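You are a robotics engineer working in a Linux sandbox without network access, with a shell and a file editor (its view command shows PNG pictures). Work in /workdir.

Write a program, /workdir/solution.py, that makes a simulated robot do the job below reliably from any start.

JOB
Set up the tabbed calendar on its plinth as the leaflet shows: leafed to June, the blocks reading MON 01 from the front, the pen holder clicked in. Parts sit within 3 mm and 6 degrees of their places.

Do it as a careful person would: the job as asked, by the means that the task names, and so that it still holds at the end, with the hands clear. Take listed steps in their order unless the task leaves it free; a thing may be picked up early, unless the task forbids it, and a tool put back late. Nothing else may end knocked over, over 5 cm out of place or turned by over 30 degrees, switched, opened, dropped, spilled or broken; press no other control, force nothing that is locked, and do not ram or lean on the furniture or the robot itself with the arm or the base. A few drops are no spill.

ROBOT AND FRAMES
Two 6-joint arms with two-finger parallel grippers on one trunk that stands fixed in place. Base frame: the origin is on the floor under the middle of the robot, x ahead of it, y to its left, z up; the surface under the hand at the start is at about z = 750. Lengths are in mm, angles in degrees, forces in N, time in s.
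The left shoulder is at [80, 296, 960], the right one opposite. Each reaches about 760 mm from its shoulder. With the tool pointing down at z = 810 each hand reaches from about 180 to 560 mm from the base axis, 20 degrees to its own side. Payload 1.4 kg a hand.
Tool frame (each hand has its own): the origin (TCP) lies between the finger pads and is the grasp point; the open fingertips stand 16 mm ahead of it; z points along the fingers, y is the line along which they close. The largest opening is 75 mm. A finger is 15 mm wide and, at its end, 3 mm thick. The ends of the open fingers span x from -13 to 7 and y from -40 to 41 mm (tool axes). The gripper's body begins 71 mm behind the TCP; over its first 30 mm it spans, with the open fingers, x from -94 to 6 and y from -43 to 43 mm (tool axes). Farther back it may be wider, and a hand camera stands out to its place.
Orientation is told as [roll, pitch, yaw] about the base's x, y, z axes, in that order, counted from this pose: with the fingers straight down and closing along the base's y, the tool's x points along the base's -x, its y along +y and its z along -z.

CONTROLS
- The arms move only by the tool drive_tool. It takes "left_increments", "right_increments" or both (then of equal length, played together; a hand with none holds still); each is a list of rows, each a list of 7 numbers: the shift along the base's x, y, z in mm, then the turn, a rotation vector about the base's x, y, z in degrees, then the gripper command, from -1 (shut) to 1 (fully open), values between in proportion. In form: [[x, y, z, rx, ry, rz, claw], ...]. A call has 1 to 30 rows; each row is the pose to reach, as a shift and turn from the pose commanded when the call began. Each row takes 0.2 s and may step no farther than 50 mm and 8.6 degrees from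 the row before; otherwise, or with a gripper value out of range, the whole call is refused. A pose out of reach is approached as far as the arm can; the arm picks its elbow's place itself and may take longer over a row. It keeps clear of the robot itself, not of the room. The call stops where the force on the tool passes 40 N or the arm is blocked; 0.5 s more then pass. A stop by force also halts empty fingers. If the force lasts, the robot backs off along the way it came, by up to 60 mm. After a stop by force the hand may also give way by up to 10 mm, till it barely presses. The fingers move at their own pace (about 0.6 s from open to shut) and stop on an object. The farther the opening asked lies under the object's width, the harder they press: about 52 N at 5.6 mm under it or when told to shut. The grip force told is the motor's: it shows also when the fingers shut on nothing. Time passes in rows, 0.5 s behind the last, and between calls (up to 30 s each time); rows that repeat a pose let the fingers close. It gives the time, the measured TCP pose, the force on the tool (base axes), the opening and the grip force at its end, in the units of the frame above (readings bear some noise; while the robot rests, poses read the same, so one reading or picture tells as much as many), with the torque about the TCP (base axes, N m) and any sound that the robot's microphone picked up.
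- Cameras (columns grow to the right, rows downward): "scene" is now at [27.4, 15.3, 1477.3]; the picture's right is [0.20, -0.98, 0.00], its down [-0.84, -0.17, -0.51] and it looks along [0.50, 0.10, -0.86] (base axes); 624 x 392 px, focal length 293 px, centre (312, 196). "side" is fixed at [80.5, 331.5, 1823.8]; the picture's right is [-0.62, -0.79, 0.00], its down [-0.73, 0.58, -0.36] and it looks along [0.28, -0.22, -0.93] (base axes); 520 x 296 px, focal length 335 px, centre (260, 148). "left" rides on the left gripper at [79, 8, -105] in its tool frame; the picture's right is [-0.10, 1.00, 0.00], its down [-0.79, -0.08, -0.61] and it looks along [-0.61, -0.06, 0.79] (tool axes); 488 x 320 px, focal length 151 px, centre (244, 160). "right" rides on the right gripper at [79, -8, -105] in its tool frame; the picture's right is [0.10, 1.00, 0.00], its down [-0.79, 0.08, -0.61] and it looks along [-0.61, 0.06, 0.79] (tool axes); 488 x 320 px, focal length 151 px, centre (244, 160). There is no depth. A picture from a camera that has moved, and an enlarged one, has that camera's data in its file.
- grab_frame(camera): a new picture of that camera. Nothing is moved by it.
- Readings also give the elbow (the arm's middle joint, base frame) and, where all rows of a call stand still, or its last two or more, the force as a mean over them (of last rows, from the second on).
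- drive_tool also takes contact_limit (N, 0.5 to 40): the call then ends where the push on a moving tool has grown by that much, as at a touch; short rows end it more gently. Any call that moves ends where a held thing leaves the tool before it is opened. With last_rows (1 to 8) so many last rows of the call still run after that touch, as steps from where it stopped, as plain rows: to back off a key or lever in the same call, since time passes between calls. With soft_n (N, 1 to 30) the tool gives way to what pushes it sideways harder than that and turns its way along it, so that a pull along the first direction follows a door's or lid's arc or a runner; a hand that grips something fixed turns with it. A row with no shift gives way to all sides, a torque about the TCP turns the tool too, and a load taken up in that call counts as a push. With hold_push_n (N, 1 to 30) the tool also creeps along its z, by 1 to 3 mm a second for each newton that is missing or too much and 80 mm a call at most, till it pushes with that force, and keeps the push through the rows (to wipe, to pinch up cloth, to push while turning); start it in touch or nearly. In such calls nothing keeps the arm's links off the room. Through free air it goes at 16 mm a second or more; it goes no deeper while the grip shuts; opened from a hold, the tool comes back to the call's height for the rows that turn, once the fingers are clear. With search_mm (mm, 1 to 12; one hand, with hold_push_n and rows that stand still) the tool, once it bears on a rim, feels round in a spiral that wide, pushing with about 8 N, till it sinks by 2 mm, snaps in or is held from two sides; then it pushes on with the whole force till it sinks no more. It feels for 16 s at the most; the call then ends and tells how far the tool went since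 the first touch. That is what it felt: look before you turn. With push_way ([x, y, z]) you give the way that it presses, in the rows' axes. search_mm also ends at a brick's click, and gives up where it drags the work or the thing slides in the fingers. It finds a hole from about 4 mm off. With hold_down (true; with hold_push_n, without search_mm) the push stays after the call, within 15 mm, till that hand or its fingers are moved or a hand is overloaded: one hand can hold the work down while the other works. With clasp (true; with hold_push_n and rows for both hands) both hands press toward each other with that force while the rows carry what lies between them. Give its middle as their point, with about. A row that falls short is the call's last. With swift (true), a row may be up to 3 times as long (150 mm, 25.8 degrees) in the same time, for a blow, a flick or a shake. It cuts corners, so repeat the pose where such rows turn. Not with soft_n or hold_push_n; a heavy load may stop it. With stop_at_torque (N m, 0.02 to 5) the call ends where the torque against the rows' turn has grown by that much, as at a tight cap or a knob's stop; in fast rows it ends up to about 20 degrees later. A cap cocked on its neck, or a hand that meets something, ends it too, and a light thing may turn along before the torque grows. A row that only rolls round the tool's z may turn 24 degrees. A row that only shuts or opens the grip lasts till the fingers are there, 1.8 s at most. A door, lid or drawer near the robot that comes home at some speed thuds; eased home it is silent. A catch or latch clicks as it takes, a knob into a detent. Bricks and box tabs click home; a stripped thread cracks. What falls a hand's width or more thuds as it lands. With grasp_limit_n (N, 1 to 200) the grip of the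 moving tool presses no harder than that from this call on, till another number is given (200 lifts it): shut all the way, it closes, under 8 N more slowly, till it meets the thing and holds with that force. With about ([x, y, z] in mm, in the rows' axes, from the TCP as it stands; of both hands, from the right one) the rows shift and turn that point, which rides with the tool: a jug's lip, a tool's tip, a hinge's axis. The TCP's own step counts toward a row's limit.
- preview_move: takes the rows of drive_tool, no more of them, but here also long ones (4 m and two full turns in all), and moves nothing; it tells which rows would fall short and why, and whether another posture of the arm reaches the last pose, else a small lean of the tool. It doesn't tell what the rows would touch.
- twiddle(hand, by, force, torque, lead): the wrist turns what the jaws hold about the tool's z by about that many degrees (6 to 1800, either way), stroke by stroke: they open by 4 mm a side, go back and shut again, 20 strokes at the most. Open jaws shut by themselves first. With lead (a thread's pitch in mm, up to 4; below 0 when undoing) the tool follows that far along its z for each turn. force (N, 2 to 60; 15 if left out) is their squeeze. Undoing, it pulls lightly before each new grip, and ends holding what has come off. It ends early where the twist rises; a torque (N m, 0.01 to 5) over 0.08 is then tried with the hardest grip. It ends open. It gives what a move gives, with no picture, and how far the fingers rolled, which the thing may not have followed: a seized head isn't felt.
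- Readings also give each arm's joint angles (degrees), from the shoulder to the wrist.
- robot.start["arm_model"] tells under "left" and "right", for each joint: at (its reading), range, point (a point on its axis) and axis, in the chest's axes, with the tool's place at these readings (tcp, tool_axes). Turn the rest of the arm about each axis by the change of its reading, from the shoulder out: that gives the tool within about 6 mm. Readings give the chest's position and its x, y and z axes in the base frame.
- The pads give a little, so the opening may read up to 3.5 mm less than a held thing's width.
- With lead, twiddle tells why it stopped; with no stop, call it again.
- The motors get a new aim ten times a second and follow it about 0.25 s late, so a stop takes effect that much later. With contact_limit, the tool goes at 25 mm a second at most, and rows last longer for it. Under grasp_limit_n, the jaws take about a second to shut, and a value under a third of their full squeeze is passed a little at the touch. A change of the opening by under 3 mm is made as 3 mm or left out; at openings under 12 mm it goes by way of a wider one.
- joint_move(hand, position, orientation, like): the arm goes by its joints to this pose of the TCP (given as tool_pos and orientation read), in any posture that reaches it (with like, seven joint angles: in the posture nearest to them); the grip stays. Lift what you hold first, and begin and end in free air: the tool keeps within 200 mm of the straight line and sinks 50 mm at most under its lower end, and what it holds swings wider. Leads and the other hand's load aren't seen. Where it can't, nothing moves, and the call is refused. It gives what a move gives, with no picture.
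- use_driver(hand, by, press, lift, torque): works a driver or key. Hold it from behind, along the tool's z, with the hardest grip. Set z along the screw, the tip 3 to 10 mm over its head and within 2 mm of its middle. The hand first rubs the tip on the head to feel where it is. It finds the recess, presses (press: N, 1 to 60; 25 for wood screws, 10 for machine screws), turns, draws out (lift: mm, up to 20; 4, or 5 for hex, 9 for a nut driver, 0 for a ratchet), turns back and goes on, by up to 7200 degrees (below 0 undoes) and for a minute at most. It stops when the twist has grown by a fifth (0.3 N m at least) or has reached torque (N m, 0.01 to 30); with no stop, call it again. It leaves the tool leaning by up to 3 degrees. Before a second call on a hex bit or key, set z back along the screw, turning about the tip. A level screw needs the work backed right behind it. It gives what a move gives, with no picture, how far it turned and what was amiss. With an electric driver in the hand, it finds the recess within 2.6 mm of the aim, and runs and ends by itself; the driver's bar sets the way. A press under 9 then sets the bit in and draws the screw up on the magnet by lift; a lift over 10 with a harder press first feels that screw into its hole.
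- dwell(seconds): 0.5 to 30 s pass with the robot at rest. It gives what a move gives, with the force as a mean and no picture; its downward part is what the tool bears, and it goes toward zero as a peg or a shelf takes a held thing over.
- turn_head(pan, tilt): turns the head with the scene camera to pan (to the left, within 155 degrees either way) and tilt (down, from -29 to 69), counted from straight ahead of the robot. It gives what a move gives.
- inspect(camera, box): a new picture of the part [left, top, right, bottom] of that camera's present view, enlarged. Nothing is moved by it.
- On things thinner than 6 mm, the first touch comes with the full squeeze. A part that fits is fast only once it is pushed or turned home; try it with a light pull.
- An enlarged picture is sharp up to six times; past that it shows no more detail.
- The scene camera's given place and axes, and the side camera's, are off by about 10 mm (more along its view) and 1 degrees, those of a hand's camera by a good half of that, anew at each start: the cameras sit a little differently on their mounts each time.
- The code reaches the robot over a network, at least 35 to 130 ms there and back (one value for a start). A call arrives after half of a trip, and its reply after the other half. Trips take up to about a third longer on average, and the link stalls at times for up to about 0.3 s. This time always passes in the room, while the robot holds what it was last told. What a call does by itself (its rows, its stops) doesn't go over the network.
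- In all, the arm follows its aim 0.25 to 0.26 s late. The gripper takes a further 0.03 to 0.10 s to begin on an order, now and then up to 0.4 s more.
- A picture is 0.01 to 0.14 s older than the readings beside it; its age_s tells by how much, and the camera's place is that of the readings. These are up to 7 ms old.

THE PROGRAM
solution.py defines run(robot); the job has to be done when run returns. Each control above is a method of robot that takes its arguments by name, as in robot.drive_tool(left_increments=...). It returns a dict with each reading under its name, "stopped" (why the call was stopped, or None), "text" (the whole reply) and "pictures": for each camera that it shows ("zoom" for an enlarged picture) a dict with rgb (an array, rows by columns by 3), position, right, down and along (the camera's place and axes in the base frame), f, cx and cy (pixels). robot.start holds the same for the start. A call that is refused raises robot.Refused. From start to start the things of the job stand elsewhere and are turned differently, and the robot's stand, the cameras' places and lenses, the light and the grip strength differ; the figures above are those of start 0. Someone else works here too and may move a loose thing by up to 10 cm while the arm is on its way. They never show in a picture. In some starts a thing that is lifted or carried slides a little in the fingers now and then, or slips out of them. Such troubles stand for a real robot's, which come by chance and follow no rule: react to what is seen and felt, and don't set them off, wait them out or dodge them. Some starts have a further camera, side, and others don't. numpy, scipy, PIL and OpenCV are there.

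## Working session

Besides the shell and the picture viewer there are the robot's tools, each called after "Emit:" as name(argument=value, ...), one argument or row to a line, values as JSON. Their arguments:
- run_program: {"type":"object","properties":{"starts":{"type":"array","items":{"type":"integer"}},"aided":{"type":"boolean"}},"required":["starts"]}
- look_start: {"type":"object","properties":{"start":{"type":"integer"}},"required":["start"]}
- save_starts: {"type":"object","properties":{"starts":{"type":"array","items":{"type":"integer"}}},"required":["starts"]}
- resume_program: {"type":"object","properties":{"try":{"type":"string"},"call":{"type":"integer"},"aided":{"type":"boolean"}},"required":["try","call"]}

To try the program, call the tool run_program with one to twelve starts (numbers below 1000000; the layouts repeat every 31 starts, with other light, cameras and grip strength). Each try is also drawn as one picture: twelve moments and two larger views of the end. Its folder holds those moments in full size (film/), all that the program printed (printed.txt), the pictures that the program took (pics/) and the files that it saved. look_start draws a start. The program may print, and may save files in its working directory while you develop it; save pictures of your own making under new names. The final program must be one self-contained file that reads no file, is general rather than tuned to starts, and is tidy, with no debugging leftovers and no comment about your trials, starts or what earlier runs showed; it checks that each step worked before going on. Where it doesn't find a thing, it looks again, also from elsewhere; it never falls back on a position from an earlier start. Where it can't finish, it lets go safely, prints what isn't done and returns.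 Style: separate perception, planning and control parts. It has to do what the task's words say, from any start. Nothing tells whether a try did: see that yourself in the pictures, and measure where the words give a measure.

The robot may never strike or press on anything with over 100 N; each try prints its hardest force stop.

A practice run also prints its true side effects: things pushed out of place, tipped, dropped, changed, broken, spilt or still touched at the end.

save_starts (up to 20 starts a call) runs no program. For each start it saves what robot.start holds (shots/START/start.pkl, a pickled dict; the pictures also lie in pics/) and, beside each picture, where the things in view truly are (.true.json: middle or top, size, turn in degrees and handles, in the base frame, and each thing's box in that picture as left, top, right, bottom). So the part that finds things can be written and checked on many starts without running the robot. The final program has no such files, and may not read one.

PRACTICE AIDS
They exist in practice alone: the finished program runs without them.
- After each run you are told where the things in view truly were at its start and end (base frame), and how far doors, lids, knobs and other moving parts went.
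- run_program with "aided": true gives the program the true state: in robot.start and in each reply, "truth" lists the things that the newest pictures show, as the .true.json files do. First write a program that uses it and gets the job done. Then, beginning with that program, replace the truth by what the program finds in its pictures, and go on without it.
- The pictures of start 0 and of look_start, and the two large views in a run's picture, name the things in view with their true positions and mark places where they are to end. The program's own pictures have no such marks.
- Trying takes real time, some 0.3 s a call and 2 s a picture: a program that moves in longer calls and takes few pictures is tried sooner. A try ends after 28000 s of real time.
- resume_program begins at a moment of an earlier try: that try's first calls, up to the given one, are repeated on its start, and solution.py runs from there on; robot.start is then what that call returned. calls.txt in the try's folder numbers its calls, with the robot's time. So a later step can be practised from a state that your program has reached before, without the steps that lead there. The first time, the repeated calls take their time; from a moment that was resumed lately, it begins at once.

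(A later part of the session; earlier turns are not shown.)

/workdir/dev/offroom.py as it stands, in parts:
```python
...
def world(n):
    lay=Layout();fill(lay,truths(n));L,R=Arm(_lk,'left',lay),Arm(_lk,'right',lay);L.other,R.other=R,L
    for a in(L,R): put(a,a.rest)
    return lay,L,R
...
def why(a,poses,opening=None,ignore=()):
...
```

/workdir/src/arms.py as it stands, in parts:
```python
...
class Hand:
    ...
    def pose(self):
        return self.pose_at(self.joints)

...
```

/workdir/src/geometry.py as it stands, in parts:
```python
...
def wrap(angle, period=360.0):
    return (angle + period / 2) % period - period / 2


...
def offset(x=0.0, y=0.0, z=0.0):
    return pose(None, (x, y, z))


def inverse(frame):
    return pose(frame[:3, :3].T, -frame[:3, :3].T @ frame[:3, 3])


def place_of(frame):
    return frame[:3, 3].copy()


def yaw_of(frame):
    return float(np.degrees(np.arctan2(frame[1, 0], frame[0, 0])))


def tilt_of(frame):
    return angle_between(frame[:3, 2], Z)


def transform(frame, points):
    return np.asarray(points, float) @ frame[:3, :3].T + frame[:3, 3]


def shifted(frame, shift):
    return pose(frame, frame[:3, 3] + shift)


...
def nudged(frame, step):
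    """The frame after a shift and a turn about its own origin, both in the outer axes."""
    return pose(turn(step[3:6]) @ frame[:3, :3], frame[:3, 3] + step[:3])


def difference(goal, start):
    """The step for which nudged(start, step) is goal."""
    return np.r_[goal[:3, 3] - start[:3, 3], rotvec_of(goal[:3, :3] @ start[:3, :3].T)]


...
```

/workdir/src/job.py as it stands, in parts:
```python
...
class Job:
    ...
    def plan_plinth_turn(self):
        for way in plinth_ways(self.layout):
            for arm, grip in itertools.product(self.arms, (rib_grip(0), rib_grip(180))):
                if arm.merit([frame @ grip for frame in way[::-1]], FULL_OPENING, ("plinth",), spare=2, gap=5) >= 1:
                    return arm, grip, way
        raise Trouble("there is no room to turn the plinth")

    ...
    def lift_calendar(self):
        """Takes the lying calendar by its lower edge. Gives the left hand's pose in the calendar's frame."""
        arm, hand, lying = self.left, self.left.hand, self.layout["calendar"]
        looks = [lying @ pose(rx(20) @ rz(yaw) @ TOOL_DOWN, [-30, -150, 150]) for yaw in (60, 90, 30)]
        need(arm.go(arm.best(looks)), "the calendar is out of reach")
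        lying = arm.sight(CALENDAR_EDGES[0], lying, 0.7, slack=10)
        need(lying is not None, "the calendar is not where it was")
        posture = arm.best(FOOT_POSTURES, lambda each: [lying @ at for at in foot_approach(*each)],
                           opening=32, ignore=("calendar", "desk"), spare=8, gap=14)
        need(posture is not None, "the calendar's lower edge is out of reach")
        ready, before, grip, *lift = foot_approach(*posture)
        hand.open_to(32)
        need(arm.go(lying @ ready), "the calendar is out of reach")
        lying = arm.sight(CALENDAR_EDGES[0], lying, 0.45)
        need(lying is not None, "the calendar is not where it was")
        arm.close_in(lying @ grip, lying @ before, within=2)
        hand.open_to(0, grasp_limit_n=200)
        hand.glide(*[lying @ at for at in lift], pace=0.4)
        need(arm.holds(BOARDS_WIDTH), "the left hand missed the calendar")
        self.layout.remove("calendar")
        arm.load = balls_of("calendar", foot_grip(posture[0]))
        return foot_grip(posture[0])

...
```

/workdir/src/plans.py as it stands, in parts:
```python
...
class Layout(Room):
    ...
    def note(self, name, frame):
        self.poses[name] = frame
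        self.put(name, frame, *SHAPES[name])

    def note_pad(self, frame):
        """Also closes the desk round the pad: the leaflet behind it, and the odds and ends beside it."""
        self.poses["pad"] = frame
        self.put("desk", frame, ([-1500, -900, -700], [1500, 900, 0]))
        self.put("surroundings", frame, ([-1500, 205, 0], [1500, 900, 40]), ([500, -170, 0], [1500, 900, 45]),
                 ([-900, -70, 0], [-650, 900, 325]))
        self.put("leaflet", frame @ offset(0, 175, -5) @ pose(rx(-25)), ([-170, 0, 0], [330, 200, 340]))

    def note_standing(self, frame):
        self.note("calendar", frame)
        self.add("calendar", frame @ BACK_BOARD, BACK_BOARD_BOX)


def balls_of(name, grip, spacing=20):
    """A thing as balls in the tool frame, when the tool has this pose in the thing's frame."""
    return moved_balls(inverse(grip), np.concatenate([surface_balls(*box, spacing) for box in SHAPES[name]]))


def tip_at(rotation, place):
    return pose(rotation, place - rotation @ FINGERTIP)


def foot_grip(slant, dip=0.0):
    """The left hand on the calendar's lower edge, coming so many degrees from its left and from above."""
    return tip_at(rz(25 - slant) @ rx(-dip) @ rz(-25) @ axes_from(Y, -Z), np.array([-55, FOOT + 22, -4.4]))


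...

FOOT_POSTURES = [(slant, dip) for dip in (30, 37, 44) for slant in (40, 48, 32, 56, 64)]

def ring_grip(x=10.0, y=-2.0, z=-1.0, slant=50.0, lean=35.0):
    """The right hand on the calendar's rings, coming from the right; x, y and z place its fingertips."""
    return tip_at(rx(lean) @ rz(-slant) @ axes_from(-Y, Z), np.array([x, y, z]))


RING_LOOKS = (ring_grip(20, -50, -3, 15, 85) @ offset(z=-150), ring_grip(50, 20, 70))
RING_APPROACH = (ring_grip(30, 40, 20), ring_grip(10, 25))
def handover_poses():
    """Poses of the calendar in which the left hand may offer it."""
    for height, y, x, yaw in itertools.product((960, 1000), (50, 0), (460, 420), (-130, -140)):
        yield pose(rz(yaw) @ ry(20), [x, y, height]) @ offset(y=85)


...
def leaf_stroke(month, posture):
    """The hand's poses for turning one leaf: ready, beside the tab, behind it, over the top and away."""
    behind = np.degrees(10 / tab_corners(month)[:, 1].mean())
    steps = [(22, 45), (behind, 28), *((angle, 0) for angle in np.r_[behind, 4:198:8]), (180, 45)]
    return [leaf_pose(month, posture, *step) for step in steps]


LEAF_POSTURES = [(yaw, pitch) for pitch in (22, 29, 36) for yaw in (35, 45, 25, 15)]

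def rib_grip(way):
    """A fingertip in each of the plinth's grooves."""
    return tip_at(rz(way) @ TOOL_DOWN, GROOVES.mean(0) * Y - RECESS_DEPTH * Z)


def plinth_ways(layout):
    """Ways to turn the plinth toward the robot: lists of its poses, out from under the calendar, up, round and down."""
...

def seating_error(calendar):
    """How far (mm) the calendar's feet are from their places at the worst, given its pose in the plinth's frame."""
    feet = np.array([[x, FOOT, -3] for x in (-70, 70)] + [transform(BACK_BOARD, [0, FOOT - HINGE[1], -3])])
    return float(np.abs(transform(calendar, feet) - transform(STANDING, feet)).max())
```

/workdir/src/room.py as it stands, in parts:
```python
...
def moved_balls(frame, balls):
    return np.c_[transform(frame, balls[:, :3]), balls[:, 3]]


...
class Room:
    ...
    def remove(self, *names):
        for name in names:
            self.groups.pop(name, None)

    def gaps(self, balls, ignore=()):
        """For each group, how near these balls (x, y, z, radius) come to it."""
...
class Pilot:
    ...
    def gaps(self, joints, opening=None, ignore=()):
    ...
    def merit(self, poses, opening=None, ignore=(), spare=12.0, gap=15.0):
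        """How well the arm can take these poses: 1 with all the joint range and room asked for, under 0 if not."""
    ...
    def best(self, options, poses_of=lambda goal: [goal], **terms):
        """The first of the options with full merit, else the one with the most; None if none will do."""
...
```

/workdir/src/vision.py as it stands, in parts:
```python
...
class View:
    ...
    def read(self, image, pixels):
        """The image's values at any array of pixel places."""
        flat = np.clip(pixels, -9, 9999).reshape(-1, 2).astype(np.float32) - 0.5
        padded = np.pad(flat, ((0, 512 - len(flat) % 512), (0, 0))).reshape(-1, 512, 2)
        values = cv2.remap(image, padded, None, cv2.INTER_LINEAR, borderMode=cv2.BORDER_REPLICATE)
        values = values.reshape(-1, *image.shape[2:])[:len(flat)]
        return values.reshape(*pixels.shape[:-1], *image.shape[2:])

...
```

```bash
cd /workdir && cat > /tmp/t2.py <<'E'
from offroom import *
lay,L,R=world(1);lay.remove('calendar')
for slant in (32,40,48,56,64):
    foot=foot_grip(slant);L.load=balls_of('calendar',foot);res=[]
    for height,y,x,yaw,roll,pitch in itertools.product((960,1000),(100,50,0),(460,420,380),(-110,-120,-130,-140),(0,20,35),(0,15,-15)):
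        each=pose(rz(yaw)@rx(pitch)@ry(roll),[x,y,height])@offset(y=85)
        a=L.merit([each@foot],opening=4,spare=20,gap=15)
        if a<0.3: continue
        b=R.merit([each@at for at in (*RING_LOOKS,*RING_APPROACH,ring_grip())],50,('other arm',),spare=20)
        res.append((round(min(a,b),2),height,y,x,yaw,roll,pitch))
    res.sort(reverse=True);print(slant,len([r for r in res if r[0]>0.4]),res[:8]);print('   p0',[r for r in res if r[-1]==0 and r[-2]==20][:8])
E
./py /tmp/t2.py
```

```text
32 45 [(0.64, 960, 0, 460, -140, 20, 0), (0.63, 1000, 100, 420, -140, 20, -15), (0.63, 1000, 100, 380, -130, 20, -15), (0.63, 1000, 0, 420, -140, 20, 0), (0.63, 1000, 0, 380, -140, 20, 0), (0.63, 960, 0, 420, -140, 20, 0), (0.63, 960, 0, 380, -140, 20, 0), (0.62, 1000, 0, 460, -130, 20, 15)]
   p0 [(0.64, 960, 0, 460, -140, 20, 0), (0.63, 1000, 0, 420, -140, 20, 0), (0.63, 1000, 0, 380, -140, 20, 0), (0.63, 960, 0, 420, -140, 20, 0), (0.63, 960, 0, 380, -140, 20, 0), (0.55, 1000, 50, 380, -130, 20, 0), (0.55, 960, 50, 380, -130, 20, 0), (0.53, 1000, 0, 460, -140, 20, 0)]
40 39 [(0.64, 1000, 0, 380, -130, 20, 15), (0.63, 1000, 100, 380, -130, 20, -15), (0.63, 1000, 0, 420, -130, 20, 15), (0.63, 960, 0, 420, -130, 20, 15), (0.62, 1000, 0, 460, -130, 20, 15), (0.62, 960, 0, 460, -130, 20, 15), (0.6, 960, 100, 420, -130, 20, -15), (0.58, 1000, 50, 380, -120, 20, 15)]
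   p0 [(0.54, 1000, 50, 380, -130, 20, 0), (0.54, 960, 50, 380, -130, 20, 0), (0.52, 960, 50, 420, -130, 20, 0), (0.5, 1000, 0, 380, -140, 20, 0), (0.5, 960, 0, 380, -140, 20, 0), (0.49, 1000, 0, 420, -140, 20, 0), (0.49, 960, 50, 460, -130, 20, 0), (0.49, 960, 0, 420, -140, 20, 0)]
48 44 [(0.56, 1000, 0, 380, -140, 35, 15), (0.56, 960, 0, 380, -140, 35, 15), (0.54, 1000, 0, 420, -140, 35, 15), (0.54, 960, 0, 420, -140, 35, 15), (0.53, 1000, 0, 460, -140, 35, 15), (0.53, 960, 0, 460, -140, 35, 15), (0.5, 1000, 50, 380, -130, 20, 0), (0.5, 960, 50, 420, -130, 20, 0)]
   p0 [(0.5, 1000, 50, 380, -130, 20, 0), (0.5, 960, 50, 420, -130, 20, 0), (0.5, 960, 50, 380, -130, 20, 0), (0.49, 1000, 0, 420, -140, 20, 0), (0.49, 1000, 0, 380, -140, 20, 0), (0.49, 960, 100, 380, -130, 20, 0), (0.49, 960, 50, 460, -130, 20, 0), (0.49, 960, 0, 460, -140, 20, 0)]
56 17 [(0.69, 960, 100, 380, -130, 35, 15), (0.68, 960, 100, 460, -130, 35, 15), (0.68, 960, 100, 420, -130, 35, 15), (0.57, 1000, 0, 460, -140, 35, 15), (0.57, 960, 50, 380, -140, 35, 15), (0.57, 960, 0, 460, -140, 35, 15), (0.56, 1000, 0, 420, -140, 35, 15), (0.56, 1000, 0, 380, -140, 35, 15)]
   p0 [(0.55, 960, 50, 380, -130, 20, 0), (0.49, 960, 50, 420, -130, 20, 0), (0.43, 960, 100, 380, -120, 20, 0), (0.37, 960, 100, 420, -120, 20, 0), (0.32, 1000, 50, 380, -130, 20, 0), (0.29, 1000, 100, 380, -120, 20, 0), (0.2, 1000, 0, 420, -130, 20, 0), (0.2, 960, 100, 460, -120, 20, 0)]
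64 5 [(0.56, 960, 0, 380, -140, 35, 15), (0.47, 1000, 50, 380, -130, 35, 15), (0.47, 960, 50, 380, -130, 35, 15), (0.43, 1000, 50, 420, -130, 35, 15), (0.43, 960, 50, 420, -130, 35, 15), (0.4, 1000, 0, 420, -120, 20, 15), (0.4, 1000, 0, 380, -120, 20, 15), (0.4, 960, 50, 460, -130, 35, 15)]
   p0 [(0.2, 960, 0, 420, -130, 20, 0), (0.19, 1000, 0, 380, -130, 20, 0), (0.19, 960, 0, 380, -130, 20, 0), (0.14, 1000, 50, 380, -120, 20, 0), (0.14, 960, 50, 380, -120, 20, 0), (0.11, 960, 50, 420, -120, 20, 0), (0.09, 960, 50, 460, -120, 20, 0), (0.05, 960, 100, 380, -110, 20, 0)]
```

```bash
cd /workdir && cat > /tmp/t3.py <<'E'
from offroom import *
import sys
for n,yaw in ((15,None),(12,-105),(12,-90),(2,-90),(13,None),(0,None),(14,None)):
    lay,L,R=world(n)
    if yaw: lay.note('plinth',pose(rz(yaw),[409,1,773]) if n==12 else pose(rz(yaw),[455,-80,773]))
    P=lay['plinth'];lay.note_standing(P@STANDING);C=lay['calendar']
    print('==',n,place_of(P),yaw_of(P))
    for m in range(5):
        a=L if m%2 else R
        out=[]
        for each in [(y,p) for p in (22,29,36) for y in (55,45,35,25,15,5)]:
            out.append(a.merit([C@at for at in leaf_stroke(m,each)],opening=0,ignore=('calendar',),spare=8,gap=9))
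        print(m,' '.join(f'{x:4.1f}' for x in out))
        if max(out)<0.9: print(why(a,[C@at for at in leaf_stroke(m,(35,29))][::2],0,('calendar',)))
E
./py /tmp/t3.py
```

```text
== 15 [443. -32. 773.] -108.0
0 -9.0 -9.0 -9.0 -0.2 -0.1 -0.2 -9.0 -0.1 -0.1 -0.1 -0.4 -0.1 -0.1 -0.1 -0.2 -0.0 -0.2 -0.0
weekday:31/J3:8 red:21/J3:25 weekday:33/J3:17 robot:45/J3:10 robot:21/J3:4 robot:-2/J3:1 robot:-7/J3:0 robot:2/J3:4 robot:35/J3:12 robot:68/J3:20 robot:96/J3:28 robot:118/J3:35 robot:135/J6:39 robot:144/J6:40 robot:136/J3:43
1  0.9  1.0  1.0  1.0  1.0 -9.0  1.0  1.0  1.0  1.0  1.0 -9.0  1.0  1.0  1.0  1.0  1.0 -9.0
2 -9.0 -9.0  0.1  0.1  0.1  0.2 -0.0  0.0  0.1  0.1  0.2  0.2  0.0  0.1  0.1  0.2  0.2  0.2
weekday:48/J3:11 red:36/J3:26 weekday:51/J3:18 robot:53/J3:12 robot:32/J3:8 robot:14/J3:5 robot:6/J3:4 robot:15/J3:7 robot:39/J3:13 robot:64/J3:19 robot:88/J3:26 robot:108/J3:32 robot:124/J3:38 robot:134/J6:40 robot:124/J3:38
3  1.0  1.0  1.0  1.0  1.0 -9.0  1.0  1.0  1.0  1.0  1.0 -9.0  1.0  1.0  1.0  1.0  1.0 -9.0
4  0.2  0.5  0.6  0.6  0.6  0.6  0.4  0.6  0.6  0.6  0.6  0.6  0.6  0.6  0.6  0.6  0.6  0.6
robot:56/J3:14 red:55/J3:27 red:68/J3:20 robot:60/J3:16 robot:45/J3:12 robot:31/J3:9 robot:22/J3:8 robot:26/J3:9 robot:43/J3:14 robot:62/J3:19 robot:83/J3:25 robot:100/J3:30 robot:113/J3:34 robot:124/J3:38 robot:112/J3:34
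== 12 [409.   1. 773.] -105.00000000000001
0 -9.0 -9.0 -9.0 -0.2 -0.1 -0.1 -9.0 -9.0 -0.2 -0.3 -0.0 -0.5 -9.0 -0.1 -0.1 -0.2 -0.9 -0.3
robot:23/J3:4 plinth:24/J3:21 plinth:35/J3:13 robot:26/J3:7 robot:4/J3:1 unreach unreach robot:-11/J3:3 robot:24/J3:10 robot:59/J3:18 robot:87/J3:25 robot:110/J3:32 robot:125/J6:38 robot:136/J6:39 robot:126/J3:39
1  1.0  1.0  1.0  1.0  1.0  0.6  1.0  1.0  1.0  1.0  1.0  1.0  1.0  1.0  1.0  1.0  1.0  1.0
2 -9.0 -9.0 -0.2 -0.1 -0.5 -0.2 -9.0 -0.0 -0.5 -0.0 -0.3 -0.0 -0.1 -0.2 -0.2 -0.4 -0.1 -0.6
robot:32/J3:6 plinth:45/J3:21 plinth:54/J3:15 robot:35/J3:9 robot:14/J3:5 robot:-2/J3:2 robot:-6/J3:1 robot:-2/J3:4 robot:25/J3:10 robot:54/J3:17 robot:77/J3:23 robot:98/J3:29 robot:113/J3:34 robot:125/J3:39 robot:113/J3:34
3  1.0  1.0  1.0  1.0  1.0  0.2  1.0  1.0  1.0  1.0  1.0  1.0  1.0  1.0  1.0  1.0  1.0  1.0
4 -9.0  0.1  0.2  0.2  0.2  0.3 -0.1  0.2  0.2  0.2  0.3  0.3  0.2  0.2  0.2  0.3  0.3  0.3
robot:38/J3:9 holder:58/J3:23 robot:61/J3:17 robot:42/J3:12 robot:27/J3:8 robot:14/J3:6 robot:7/J3:5 robot:12/J3:6 robot:30/J3:11 robot:50/J3:16 robot:70/J3:21 robot:88/J3:26 robot:102/J3:31 robot:112/J3:34 robot:101/J3:30
== 12 [409.   1. 773.] -89.99999999999999
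0 -0.2  0.5 -0.2 -0.6 -3.3 -4.2  0.4  0.6 -0.1 -0.6 -2.3 -3.9  0.5  0.7 -0.1 -0.6 -0.9 -1.9
weekday:38/J3:23 holder:7/J3:37 rack:34/J3:28 plinth:51/J3:20 robot:59/J3:14 robot:37/J3:10 robot:25/J3:8 robot:35/J3:12 robot:64/J3:19 robot:95/J3:28 robot:121/J3:37 robot:142/J5:38 robot:156/J5:37 leaflet:148/J5:37 pen:144/J5:30
1 -0.0  0.1  0.1  0.1  0.6  0.7  0.5  0.7  0.8  0.8  0.9  0.9  0.6  0.8  0.8  0.9  0.9  0.9
riser:29/J3:26 riser:15/J3:37 riser:20/J3:28 riser:36/J3:21 riser:58/J3:15 robot:40/J3:11 robot:29/J3:9 robot:40/J3:12 robot:68/J3:20 robot:100/J3:29 robot:124/J5:31 robot:144/J5:31 robot:157/J5:31 leaflet:159/J5:31 robot:164/J5:25
2  0.8  1.0  0.1 -0.7 -1.5 -3.8  1.0  1.0  0.2 -0.6 -0.6 -1.9  1.0  1.0  0.4 -0.3 -0.5 -0.2
3  1.0  1.0  1.0  1.0  1.0  1.0  1.0  1.0  1.0  1.0  1.0  1.0  1.0  1.0  1.0  1.0  1.0  1.0
4  1.0  1.0 -0.3 -0.6 -0.2 -2.0  1.0  1.0  0.3  0.3  0.3 -0.2  1.0  1.0  1.0  0.9  1.0  0.7
== 2 [455. -80. 773.] -89.99999999999999
0  1.0  1.0  0.5 -0.9 -3.3 -3.5  1.0  1.0  1.0 -0.7 -3.3 -3.2  1.0  1.0  1.0 -0.1 -1.7 -0.0
1  0.1  0.1  0.1  0.1  0.1  0.1  1.0  1.0  1.0  1.0  1.0  1.0  1.0  1.0  1.0  1.0  1.0  1.0
2  1.0  1.0  1.0 -0.7 -3.0 -0.1  1.0  1.0  1.0 -0.6 -1.5 -0.3  1.0  1.0  1.0 -0.3 -0.2 -0.2
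3  1.0  1.0  1.0  1.0  1.0  1.0  1.0  1.0  1.0  1.0  1.0  1.0  1.0  1.0  1.0  1.0  1.0  1.0
4  1.0  1.0  1.0 -0.6 -1.1 -0.3  1.0  1.0  1.0  0.3  0.5 -0.3  1.0  1.0  1.0  1.0  1.0  1.0
== 13 [416. -88. 773.] -89.99999999999999
0  1.0  1.0 -0.1 -1.3 -2.3 -3.5  1.0  1.0  0.1 -1.4 -3.4 -4.0  1.0  1.0  0.4 -0.8 -2.3 -2.9
1 -0.1  0.1  0.1  0.1  0.6  0.7  1.0  1.0  1.0  1.0  1.0  1.0  1.0  1.0  1.0  1.0  1.0  1.0
2  1.0  1.0  0.3 -0.5 -2.4 -3.5  1.0  1.0  0.5 -0.4 -1.8 -2.9  1.0  1.0  0.6 -0.1 -0.8 -0.8
3  1.0  1.0  1.0  1.0  1.0  1.0  1.0  1.0  1.0  1.0  1.0  1.0  1.0  1.0  1.0  1.0  1.0  1.0
4  1.0  1.0  0.2 -0.5 -1.2 -2.7  1.0  1.0  0.5  0.3  0.3 -0.6  1.0  1.0  1.0  0.8  1.0  1.0
== 0 [469. 116. 773.] -89.99999999999999
0  1.0  1.0 -0.1 -1.1 -1.2 -3.3  1.0  1.0  0.1 -1.1 -0.8 -3.0  1.0  1.0  0.4 -0.8 -0.9 -1.1
1  0.1  0.1  0.1  0.1  0.4  0.1  1.0  1.0  1.0  1.0  1.0  1.0  1.0  1.0  1.0  1.0  1.0  1.0
2  1.0  1.0  0.2 -0.6 -0.7 -2.7  1.0  1.0  0.6 -0.6 -0.8 -1.5  1.0  1.0  0.7 -0.1 -0.8 -0.1
3  1.0  1.0  1.0  1.0  1.0 -0.4  1.0  1.0  1.0  1.0  1.0  0.9  1.0  1.0  1.0  1.0  1.0  1.0
4  1.0  1.0  0.2 -0.5 -0.2 -1.7  1.0  1.0  0.5  0.3  0.3 -0.0  1.0  1.0  1.0  0.9  1.0  1.0
== 14 [512. 116. 773.] -89.99999999999999
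0  1.0  1.0 -0.1 -1.0 -1.5 -3.6  1.0  1.0 -0.1 -0.9 -0.8 -3.1  1.0  1.0  0.2 -0.8 -0.9 -1.3
1  0.1  0.1  0.1  0.1  0.4 -9.0  1.0  1.0  1.0  1.0  1.0 -9.0  1.0  1.0  1.0  1.0  1.0  0.5
2  1.0  1.0  0.1 -0.6 -0.5 -2.8  1.0  1.0  0.4 -0.6 -0.6 -1.7  1.0  1.0  0.6 -0.1 -0.6 -0.1
3  1.0  1.0  1.0  1.0  1.0 -9.0  1.0  1.0  1.0  1.0  1.0 -9.0  1.0  1.0  1.0  1.0  1.0 -9.0
4  1.0  1.0 -0.0 -0.6 -0.2 -1.9  1.0  1.0  0.4  0.3  0.3 -0.1  1.0  1.0  1.0  0.9  1.0  0.9
```

```bash
cd /workdir && python3 - <<'E'
import re
p='src/plans.py';s=open(p).read()
s=s.replace('''    for height, y, x, yaw in itertools.product((960, 1000), (50, 0), (460, 420), (-130, -140)):
        yield pose(rz(yaw) @ ry(20), [x, y, height]) @ offset(y=85)
''','''    for roll, height, y, x, yaw in itertools.product((20, 35), (960, 1000), (50, 0, 100), (460, 420, 380), (-130, -140, -120)):
        yield pose(rz(yaw) @ ry(roll), [x, y, height]) @ offset(y=85)
''')
s=s.replace("for dip in (30, 37, 44) for slant in (40, 48, 32, 56, 64)]","for dip in (30, 37, 44) for slant in (40, 48, 32, 24)]")
open(p,'w').write(s)
p='src/job.py';s=open(p).read()
s=s.replace('''ignore=("calendar", "desk"), spare=8, gap=14)''','''ignore=("calendar", "riser", "desk"), spare=8, gap=14)''')
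open(p,'w').write(s)
E
cat > /tmp/t4.py <<'E'
from offroom import *
from job import *
import time
for n in (2,12,15,17,4):
    lay,L,R=world(n);j=Job.__new__(Job);j.layout=lay;j.left,j.right=j.arms=[L,R]
    print('==',n,place_of(lay['plinth']),yaw_of(lay['plinth']),yaw_of(lay['pad']))
    for k in range(3):
        if abs(wrap(yaw_of(lay['plinth'])-yaw_of(lay['pad'])))<8: break
        t=time.time()
        try: arm,grip,way=j.plan_plinth_turn()
        except Trouble as e: print(e);break
        lay.note('plinth',way[-1]);print('  ',arm.name,place_of(way[-1]),yaw_of(way[-1]),round(time.time()-t,1))
lay,L,R=world(1);lay.remove('calendar')
for slant in (24,32,40,48):
    foot=foot_grip(slant);L.load=balls_of('calendar',foot);t=time.time()
    offers = (each for each in handover_poses() if R.merit([each @ at for at in (*RING_LOOKS, *RING_APPROACH, ring_grip())], 50, ("other arm",), spare=8) >= 1)
    o=L.best(offers,lambda each:[each@foot],spare=8,opening=4)
    print(slant,place_of(o@offset(y=-85)),yaw_of(o),tilt_of(o),L.merit([o@foot],4,spare=8),round(time.time()-t,1))
E
./py /tmp/t4.py
```

```text
== 2 [470. -62. 773.] 98.00000000000001 -89.99999999999999
   right [460. -90. 773.] -89.99999999999999 0.1
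== 12 [409.  61. 773.] 80.0 -91.0
there is no room to turn the plinth
== 15 [443. -32. 773.] -108.0 -89.99999999999999
there is no room to turn the plinth
== 17 [459. -53. 773.] -91.0 -91.0
== 4 [464. -58. 773.] -89.00000000000001 -89.00000000000001
24 [460.  50. 960.] -130.0 19.999999999999993 1.0 0.0
32 [460.  50. 960.] -130.0 19.999999999999993 1.0 0.0
40 [460.  50. 960.] -130.0 19.999999999999993 1.0 0.0
48 [460.  50. 960.] -130.0 19.999999999999993 1.0 0.0
```

```bash
cd /workdir && cat > /tmp/t4.py <<'E'
from offroom import *
from job import *
import time
for n in (12,15):
    lay,L,R=world(n)
    print('==',n,{k:(place_of(inverse(lay['pad'])@v).round().tolist(),round(yaw_of(inverse(lay['pad'])@v))) for k,v in lay.poses.items()}, place_of(lay['pad']))
    ways=list(plinth_ways(lay));print(len(ways))
    for way in ways[:4]+ways[-2:]:
        print(place_of(way[-1]),yaw_of(way[-1]),yaw_of(way[5]))
        for arm in (L,R):
            for g in (0,180):
                print('   ',arm.name,g,why(arm,[f@rib_grip(g) for f in way[::2]],75,('plinth',)))
E
./py /tmp/t4.py | cut -c1-220
```

```text
== 12 {'plinth': ([-22.0, 28.0, 18.0], 171), 'white': ([352.0, 167.0, 14.0], -141), 'calendar': ([-299.0, 73.0, 40.0], 0), 'riser': ([-299.0, 73.0, 40.0], 0), 'weekday': ([311.0, -69.0, 15.0], 8), 'red': ([341.0, -123.0,
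168
[405.1   2.3 773. ] -91.0 37.25000000000001
    left 0 desk:20/J6:7 desk:76/J6:2 desk:76/J6:21 desk:76/J4:30 desk:76/J4:23 desk:76/J4:19 desk:76/J4:11
    left 180 desk:20/J4:42 desk:76/J4:28 desk:76/J4:32 unreach unreach unreach unreach
    right 0 desk:20/J4:16 desk:76/J4:17 desk:76/J4:21 desk:76/J4:17 desk:76/J4:19 desk:76/J6:11 unreach
    right 180 unreach unreach unreach unreach desk:76/J6:15 desk:76/J4:18 desk:76/J4:9
[405.1   2.3 773. ] -91.0 127.25
    left 0 desk:20/J6:7 desk:76/J6:2 unreach unreach desk:76/J6:6 desk:76/J4:20 desk:76/J4:11
    left 180 desk:20/J4:42 desk:76/J4:28 desk:76/J4:26 desk:76/J4:19 desk:76/J4:19 desk:76/J6:16 unreach
    right 0 desk:20/J4:16 desk:76/J4:17 desk:76/J4:29 desk:76/J6:15 unreach unreach unreach
    right 180 unreach unreach desk:76/J6:0 desk:76/J4:30 desk:76/J4:23 desk:76/J4:17 desk:76/J4:9
[390.1   2.5 773. ] -91.0 37.25000000000001
    left 0 desk:20/J6:7 desk:76/J6:2 desk:76/J6:21 desk:76/J4:30 desk:76/J4:23 desk:76/J4:19 desk:76/J4:15
    left 180 desk:20/J4:42 desk:76/J4:28 desk:76/J4:32 unreach unreach unreach unreach
    right 0 desk:20/J4:16 desk:76/J4:17 desk:76/J4:21 desk:76/J4:17 desk:76/J4:19 desk:76/J6:11 unreach
    right 180 unreach unreach unreach unreach desk:76/J6:15 desk:76/J4:18 desk:76/J4:14
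[390.1   2.5 773. ] -91.0 127.25
    left 0 desk:20/J6:7 desk:76/J6:2 unreach unreach desk:76/J6:6 desk:76/J4:20 desk:76/J4:15
    left 180 desk:20/J4:42 desk:76/J4:28 desk:76/J4:26 desk:76/J4:19 desk:76/J4:19 desk:76/J6:16 unreach
    right 0 desk:20/J4:16 desk:76/J4:17 desk:76/J4:29 desk:76/J6:15 unreach unreach unreach
    right 180 unreach unreach desk:76/J6:0 desk:76/J4:30 desk:76/J4:23 desk:76/J4:17 desk:76/J4:14
[374.9 -10.2 773. ] -106.0 123.5
    left 0 desk:20/J6:7 desk:76/J6:2 unreach unreach unreach desk:76/J4:22 desk:76/J4:17
    left 180 desk:20/J4:42 desk:76/J4:28 desk:76/J4:26 desk:76/J4:20 desk:76/J4:19 desk:76/J4:24 desk:76/J6:6
    right 0 desk:20/J4:16 desk:76/J4:17 desk:76/J4:28 desk:76/J6:22 unreach unreach unreach
    right 180 unreach unreach unreach desk:76/J4:31 desk:76/J4:25 desk:76/J4:18 desk:76/J4:20
[374.9 -10.2 773. ] -106.0 33.5
    left 0 desk:20/J6:7 desk:76/J6:2 desk:76/J6:23 desk:76/J4:29 desk:76/J4:22 desk:76/J4:18 desk:76/J4:17
    left 180 desk:20/J4:42 desk:76/J4:28 desk:76/J4:32 unreach unreach unreach desk:76/J6:6
    right 0 desk:20/J4:16 desk:76/J4:17 desk:76/J4:21 desk:76/J4:17 desk:76/J4:20 unreach unreach
    right 180 unreach unreach unreach unreach desk:76/J4:23 desk:76/J4:17 desk:76/J4:20
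== 15 {'plinth': ([34.0, 10.0, 18.0], -18), 'white': ([395.0, -85.0, 15.0], -98), 'calendar': ([-299.0, 75.0, 40.0], 0), 'riser': ([-299.0, 75.0, 40.0], 0), 'weekday': ([311.0, -70.0, 15.0], 8), 'red': ([277.0, 14.0, 15.
168
[458. -35. 773.] -89.99999999999999 -103.50000000000001
    left 0 unreach unreach unreach unreach unreach unreach unreach
    left 180 leaflet:-39/J6:11 unreach leaflet:-5/J6:7 leaflet:-11/J6:3 unreach unreach unreach
    right 0 unreach unreach unreach unreach unreach unreach desk:76/J6:1
    right 180 desk:20/J4:16 desk:76/J4:2 desk:76/J4:11 desk:76/J4:11 desk:76/J4:11 desk:76/J4:11 unreach
[458. -35. 773.] -89.99999999999999 166.50000000000003
    left 0 unreach unreach desk:76/J4:5 unreach desk:76/J4:21 unreach unreach
    left 180 leaflet:-39/J6:11 unreach unreach unreach desk:76/J6:23 unreach unreach
    right 0 unreach unreach unreach desk:76/J4:30 desk:76/J4:15 desk:76/J4:16 desk:76/J6:1
    right 180 desk:20/J4:16 desk:76/J4:2 desk:76/J4:16 desk:76/J4:30 unreach desk:76/J4:19 unreach
[443. -35. 773.] -89.99999999999999 -103.50000000000001
    left 0 unreach unreach unreach unreach unreach unreach unreach
    left 180 leaflet:-39/J6:11 unreach leaflet:-5/J6:7 leaflet:-11/J6:3 unreach unreach unreach
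    right 0 unreach unreach unreach unreach unreach unreach unreach
    right 180 desk:20/J4:16 desk:76/J4:2 desk:76/J4:11 desk:76/J4:11 desk:76/J4:11 desk:76/J4:11 desk:76/J4:6
[443. -35. 773.] -89.99999999999999 166.50000000000003
    left 0 unreach unreach desk:76/J4:5 unreach desk:76/J4:21 unreach unreach
    left 180 leaflet:-39/J6:11 unreach unreach unreach desk:76/J6:23 unreach unreach
    right 0 unreach unreach unreach desk:76/J4:30 desk:76/J4:15 desk:76/J4:16 unreach
    right 180 desk:20/J4:16 desk:76/J4:2 desk:76/J4:16 desk:76/J4:30 unreach desk:76/J4:19 desk:76/J4:6
[428. -48. 773.] -104.99999999999999 -107.25000000000001
    left 0 unreach unreach unreach unreach unreach unreach unreach
    left 180 leaflet:-39/J6:11 unreach leaflet:-2/J4:9 leaflet:-4/J6:8 leaflet:-5/J6:8 leaflet:-6/J6:7 leaflet:-6/J4:4
    right 0 unreach unreach unreach unreach unreach unreach unreach
    right 180 desk:20/J4:16 desk:76/J4:2 desk:76/J4:11 desk:76/J4:11 desk:76/J4:11 desk:76/J4:11 desk:76/J4:14
[428. -48. 773.] -104.99999999999999 162.75
    left 0 unreach unreach desk:76/J4:6 unreach desk:76/J4:19 unreach unreach
    left 180 leaflet:-39/J6:11 unreach unreach unreach desk:76/J6:13 unreach leaflet:-6/J4:4
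    right 0 unreach unreach unreach desk:76/J4:29 desk:76/J4:13 desk:76/J4:18 unreach
    right 180 desk:20/J4:16 desk:76/J4:2 desk:76/J4:16 desk:76/J6:25 unreach desk:76/J4:16 desk:76/J4:14
```

```bash
cd /workdir && cat > /tmp/t5.py <<'E'
from offroom import *
for n in range(20):
    lay,L,R=world(n);I=inverse(lay['pad'])
    f=lambda k:f"{k[:3]}({(I@lay[k])[0,3]:4.0f},{(I@lay[k])[1,3]:4.0f},{(I@lay[k])[2,3]:2.0f}|{yaw_of(I@lay[k]):4.0f})" if k in lay.poses else k+' -'
    print(f'{n:2d}',place_of(lay['pad'])[:2].round(),round(yaw_of(lay['pad'])),*[f(k) for k in('plinth','calendar','weekday','white','red')])
E
./py /tmp/t5.py; sed -n 1,40p runs/024_start12/printed.txt | head -5
```

```text
 0 [441. 153.] -90 pli(  37,  28,18|   0) cal(-300,  79,40|   0) wee( 294, -54,15|  87) whi( 386, -21,15| 155) red( 159,-118,15|  66)
 1 [427.  86.] -90 pli(  18,  19,18|  -4) cal(-300,  81,40|   0) wee( 309, -70,15|   8) whi( 243, -29,15|  22) red( 417,  45,15|-117)
 2 [435. -53.] -90 pli(   9,  35,18|-172) cal(-300,  73,40|   0) wee( 311, -70,15|   8) whi( -21,-117,15|  77) red( 228,-146,15| 133)
 3 [480.  79.] -90 pli(  37,  30,18|   0) cal(-300,  82,40|   0) wee( 292, -84,15| -84) whi( 345, 174,13| 100) red( 396, -13,15| -32)
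 4 [434. -22.] -89 pli(  37,  29,18|  -0) cal(-301,  79,40|  -0) wee( 317, -37,15|  -3) whi( 413, -90,15| -49) red( 192,-145,15|  57)
 5 [433. 131.] -90 pli(  37,  29,18|   0) cal(-301,  80,40|   0) wee( 309, -70,15|   8) whi( 359, 176,13|-167) red( 395, -43,15| -78)
 6 [477.  77.] -90 pli(  38,  28,18|   0) cal(-300,  78,40|   0) wee( 310, -70,15|   8) whi( 411, -22,15|-158) red( 374,-138,15| -83)
 7 [430.  82.] -90 pli(  37,  29,18|   0) cal(-300,  80,40|   0) wee( 294, -76,15| -97) whi(  82,-155,15| 130) red( 164,-135,15| 171)
 8 [426. -45.] -90 pli(  37,  29,18|   0) cal(-301,  79,40|   0) wee( 309, -70,15|   8) whi( 405,  17,15| 136) red( 239,-130,15|  -8)
 9 [433.  69.] -90 pli(  38,  26,18|   0) cal(-300,  74,40|   0) wee( 296, -84,15|  49) whi( 102,-115,15| 129) red( 438,  -7,14|-120)
10 [438. 100.] -90 pli(  38,  28,18|   0) cal(-300,  77,40|   0) wee( 317, -60,15| -11) whi( 361,-135,15| -55) red( 439, -37,14|  30)
11 [438. 100.] -90 pli(  38,  28,18|   0) cal(-300,  77,40|   0) wee( 313, -47,15| -97) whi( 219,-155,15|-164) red( 378, -91,15| 153)
12 [381.  40.] -91 pli( -22,  28,18| 171) cal(-299,  73,40|   0) wee( 311, -69,15|   8) whi( 352, 167,14|-141) red( 341,-123,15| -64)
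13 [388. -50.] -90 pli(  38,  28,18|   0) cal(-300,  77,40|   0) wee( 318, -38,15| -79) whi( 369,  30,15|-145) red( 428,  91,15|-104)
14 [482. 153.] -90 pli(  37,  30,18|   0) cal(-301,  82,40|   0) wee( 309, -70,15|   8) whi(  -2,-130,15| 103) red( 328,-120,15|-171)
15 [433.   2.] -90 pli(  34,  10,18| -18) cal(-299,  75,40|   0) wee( 311, -70,15|   8) whi( 395, -85,15| -98) red( 277,  14,15|-107)
16 [388. 100.] -90 pli(   0,  39,18|   1) cal(-300,  77,40|   0) wee( 324, -51,15|  85) whi( -11, -89,15| -59) red( 306,  21,15|-112)
17 [433. -15.] -91 pli(  37,  27,18|   0) cal(-300,  73,40|   0) wee( 326, -53,15| -80) whi( 237,  28,15|  -2) red( 192,-142,15|   9)
18 [438.   0.] -90 pli(  38,  28,18|   0) cal(-300,  77,40|   0) wee( 310, -70,15|   8) whi(  -8,-132,15| -13) red( 388,   1,15| 130)
19 [488. -50.] -90 pli(  38,  28,18|   0) cal(-300,  77,40|   0) wee( 319, -42,15|  91) whi(  99,-164,14| 108) red( 448,  -4,13| 113)
True
 [1] left 0.85 137 [-1.4  0.8  0.1  0.1  0.3 -0.4]
above 75.1 0.0 [-0.4 -0.4  0.4] [ 0.1  0.1  1.1  0.  -0.6 -0.1]
down 75.1 0.1 [-1.6  1.4  1.7] [ 1.7 -0.7 -0.2 -0.1 -0.7 -0. ]
down 75.1 0.0 [-2.6  1.6  2.5] [ 1.4 -0.4 -0.8 -0.1 -0.7 -0. ]
```

```bash
cd /workdir && python3 - <<'E'
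p='src/plans.py';s=open(p).read()
a=s.index('def rib_grip');b=s.index('def seating_error')
s=s[:a]+'''def rib_grip(way, lean):
    """A fingertip in each of the plinth's grooves."""
    depth = RECESS_DEPTH - 8 * np.sin(np.radians(abs(lean)))
    return tip_at(ry(lean) @ rz(way) @ TOOL_DOWN, GROOVES.mean(0) * Y - depth * Z)


RIB_GRIPS = [rib_grip(way, lean) for lean in (0, 9, -9) for way in (0, 180)]


def plinth_ways(layout):
    """Ways to turn the plinth toward the robot, as lists of its poses; the fuller turns come first.

    It is turned where it stands if there is room, else drawn from under the calendar and turned in the air.
    """
    start, pad = layout["plinth"], layout["pad"]
    body = balls_of("plinth", np.eye(4))
    askew = abs(wrap(yaw_of(start) - yaw_of(pad)))

    def free(frames):
        return all(min(layout.gaps(moved_balls(frame, body), ("plinth", "desk")).values()) > 6 for frame in frames)

    def raised(frame):
        """Up, and toward the robot where nothing stands in the way."""
        rises = ([shifted(frame, share * (62 * Z - back * pad[:3, 1])) for share in (0.1, 0.4, 0.7, 1)] for back in (35, 15, 0))
        return next(filter(free, rises), [None])[-1]

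    slides = (shifted(start, right * pad[:3, 0]) for right in range(0, 70, 10))
    slid = next((frame for frame in slides if raised(frame) is not None), None)
    rise = None if slid is None else [shifted(start, 6 * Z), shifted(slid, 6 * Z), raised(slid)]
    for short, y, x in itertools.product((0, 5, -5, 12, -12, 20, -20, 30, -30), (25, 10, 40, -5, -25), (37, 25, 50)):
        end = pad @ pose(rz(short), [x, y, PLINTH_TOP - PAD_TOP])
        if abs(short) < askew - 5 and free([end]):
            low = [shifted(nudged(start, share * difference(end, start)), 6 * Z) for share in np.linspace(0, 1, 7)]
            if free(low[1:]):
                yield [*low, end]
            angle, above = wrap(yaw_of(end) - yaw_of(start)), raised(end)
            for whole in (angle, angle - 360 * np.sign(angle)) if rise and above is not None else ():
                turning = [pose(rz(yaw_of(start) + part), transform(pad, [35, -15, 80])) for part in np.linspace(0, whole, 9)]
                yield [*rise, *turning, above, shifted(end, 6 * Z), end]


'''+s[b:]
open(p,'w').write(s)
p='src/job.py';s=open(p).read()
s=s.replace('''        for way in plinth_ways(self.layout):
            for arm, grip in itertools.product(self.arms, (rib_grip(0), rib_grip(180))):
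                if arm.merit([frame @ grip for frame in way[::-1]], FULL_OPENING, ("plinth",), spare=2, gap=5) >= 1:
                    return arm, grip, way
''','''        def suits(arm, grip, frames):
            return arm.merit([frame @ grip for frame in frames], FULL_OPENING, ("plinth",), spare=3, gap=5) >= 1

        start = self.layout["plinth"]
        holds = [(arm, grip) for grip in RIB_GRIPS for arm in self.arms if suits(arm, grip, [start, shifted(start, 25 * Z)])]
        for way in plinth_ways(self.layout):
            for arm, grip in holds:
                if suits(arm, grip, way[::-1]):
                    return arm, grip, way
''')
open(p,'w').write(s)
E
cat > /tmp/t4.py <<'E'
from offroom import *
from job import *
import time
def trial(lay,L,R,tag):
    j=Job.__new__(Job);j.layout=lay;j.left,j.right=j.arms=[L,R];out=[]
    t=time.time()
    for k in range(4):
        if abs(wrap(yaw_of(lay['plinth'])-yaw_of(lay['pad'])))<8: break
        try: arm,grip,way=j.plan_plinth_turn()
        except Trouble as e: out.append('FAIL');break
        lay.note('plinth',way[-1]);q=inverse(lay['pad'])@way[-1];out.append(f"{arm.name[0]}{round(180-tilt_of(grip))}/{len(way)}({q[0,3]:.0f},{q[1,3]:.0f}|{yaw_of(q):.0f})")
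    t=time.time()-t
    lay.note_standing(lay['plinth']@STANDING);C=lay['calendar'];ms=[]
    for m in (0,1):
        a=L if m%2 else R
        ms.append(round(max(a.merit([C@at for at in leaf_stroke(m,each)],opening=0,ignore=('calendar',),spare=8,gap=9) for each in LEAF_POSTURES),1))
    print(tag,*out,'leaf',ms,f'{t:.1f}s')
for n in (2,12,15): trial(*world(n),n)
rng=np.random.default_rng(0)
for k in range(40):
    n=rng.integers(20);lay,L,R=world(n);pad=pose(rz(-90),[rng.choice([381,433,488]),rng.uniform(-53,153),755]);D=pad@inverse(lay['pad'])
    for nm in list(lay.poses):
        if nm!='pad': lay.note(nm,D@lay[nm])
    lay.note_pad(pad)
    yaw=rng.choice([rng.uniform(168,192),rng.choice([-1,1])*rng.uniform(10,20)]);q=pose(rz(yaw),[rng.uniform(-22,38),rng.uniform(10,35),18]);lay.note('plinth',pad@q)
    g=lay.gaps(moved_balls(lay['plinth'],balls_of('plinth',np.eye(4))),('plinth','desk'))
    if min(g.values())<2: continue
    trial(lay,L,R,f'{n} pad{place_of(pad)[:2].round()} ({q[0,3]:.0f},{q[1,3]:.0f}|{yaw:.0f})')
E
./py /tmp/t4.py
```

```text
2 r0/15(37,25|0) leaf [1.0, 1.0] 0.1s
12 r0/15(37,25|20) l0/8(37,25|0) leaf [0.5, 1.0] 1.1s
15 r0/8(37,25|0) leaf [1.0, 1.0] 0.1s
17 pad[433.   3.] (33,25|169) r0/15(37,25|12) r0/8(37,25|0) leaf [1.0, 1.0] 1.3s
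19 pad[488.  59.] (29,11|-10) FAIL leaf [1.0, 1.0] 0.4s
15 pad[488. -17.] (3,11|-13) FAIL leaf [1.0, 1.0] 0.5s
0 pad[381.  85.] (38,35|-14) l0/8(37,25|0) leaf [0.8, 1.0] 0.1s
7 pad[488.  81.] (21,23|185) FAIL leaf [-9.0, -9.0] 1.5s
7 pad[381.  47.] (12,18|-14) l0/8(37,25|0) leaf [np.float64(0.6), 0.9] 0.1s
14 pad[433.  17.] (15,12|-12) r9/8(37,25|0) leaf [1.0, 1.0] 0.1s
7 pad[488. 109.] (-2,14|11) l9/8(25,25|0) leaf [1.0, 1.0] 0.1s
17 pad[433. 111.] (-10,12|174) FAIL leaf [-9.0, -9.0] 0.6s
12 pad[433.   9.] (-0,13|184) r0/15(37,25|12) r9/8(37,25|0) leaf [1.0, 1.0] 1.5s
10 pad[433. 138.] (4,26|-15) l0/8(37,25|0) leaf [1.0, 1.0] 0.1s
6 pad[488. 142.] (10,30|15) l9/8(37,25|0) leaf [1.0, 1.0] 0.1s
1 pad[433.  98.] (22,33|11) l0/8(37,25|0) leaf [1.0, 1.0] 0.1s
13 pad[488. -50.] (-13,34|-20) FAIL leaf [1.0, -9.0] 0.7s
7 pad[488. 116.] (33,17|180) FAIL leaf [-9.0, -9.0] 1.8s
8 pad[433.  38.] (15,11|190) r9/15(50,25|20) r9/8(37,25|0) leaf [1.0, 1.0] 2.7s
18 pad[488. -50.] (-18,31|-19) FAIL leaf [1.0, -9.0] 0.6s
12 pad[381.  18.] (-6,16|16) l0/8(37,25|0) leaf [np.float64(0.6), 0.7] 0.1s
4 pad[488.  -6.] (11,30|171) FAIL leaf [-9.0, -9.0] 1.8s
1 pad[433.   6.] (36,19|-16) r9/8(37,25|0) leaf [1.0, 1.0] 0.1s
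1 pad[433.  69.] (33,11|188) FAIL leaf [-9.0, -9.0] 2.2s
11 pad[488.  33.] (-17,26|188) FAIL leaf [-9.0, -9.0] 2.5s
10 pad[381.  92.] (-18,20|191) r9/15(37,10|30) l0/8(37,25|0) leaf [0.9, 1.0] 1.2s
8 pad[433.  48.] (-6,32|13) l9/8(37,25|0) leaf [1.0, 1.0] 0.1s
12 pad[488.  52.] (-11,32|13) FAIL leaf [np.float64(0.5), 1.0] 0.5s
5 pad[488.  85.] (30,16|17) FAIL leaf [np.float64(-0.1), 0.9] 0.7s
11 pad[381.  85.] (33,24|185) r9/15(37,10|30) l0/8(37,25|0) leaf [0.8, 1.0] 2.0s
14 pad[433. -13.] (37,24|11) r0/8(37,25|0) leaf [1.0, 1.0] 0.1s
8 pad[381. 106.] (-11,27|13) l0/8(37,25|0) leaf [1.0, 1.0] 0.1s
11 pad[381.  66.] (8,29|11) l0/8(37,25|0) leaf [0.7, 1.0] 0.1s
6 pad[381.  27.] (2,32|11) l0/8(37,25|0) leaf [0.6, 0.8] 0.1s
4 pad[433. 135.] (-18,12|11) l0/8(37,25|0) leaf [1.0, 1.0] 0.1s
4 pad[488.  78.] (-3,28|180) FAIL leaf [-9.0, -9.0] 2.5s
0 pad[433.  52.] (-10,30|187) r9/15(37,10|30) l9/8(37,25|0) leaf [1.0, 1.0] 1.9s
19 pad[433. 151.] (7,30|-18) l0/8(37,25|0) leaf [1.0, 1.0] 0.1s
8 pad[433.  82.] (1,18|190) FAIL leaf [-9.0, -9.0] 2.3s
13 pad[488. 108.] (-17,28|180) l9/15(37,-25|-30) l9/8(25,25|0) leaf [1.0, 1.0] 2.6s
6 pad[488. 112.] (-0,20|12) l9/8(25,25|0) leaf [1.0, 1.0] 0.1s
8 pad[433. -30.] (29,13|178) r0/15(37,25|5) leaf [np.float64(0.4), 1.0] 0.7s
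7 pad[488. 116.] (37,34|-14) FAIL leaf [1.0, -9.0] 0.4s
```

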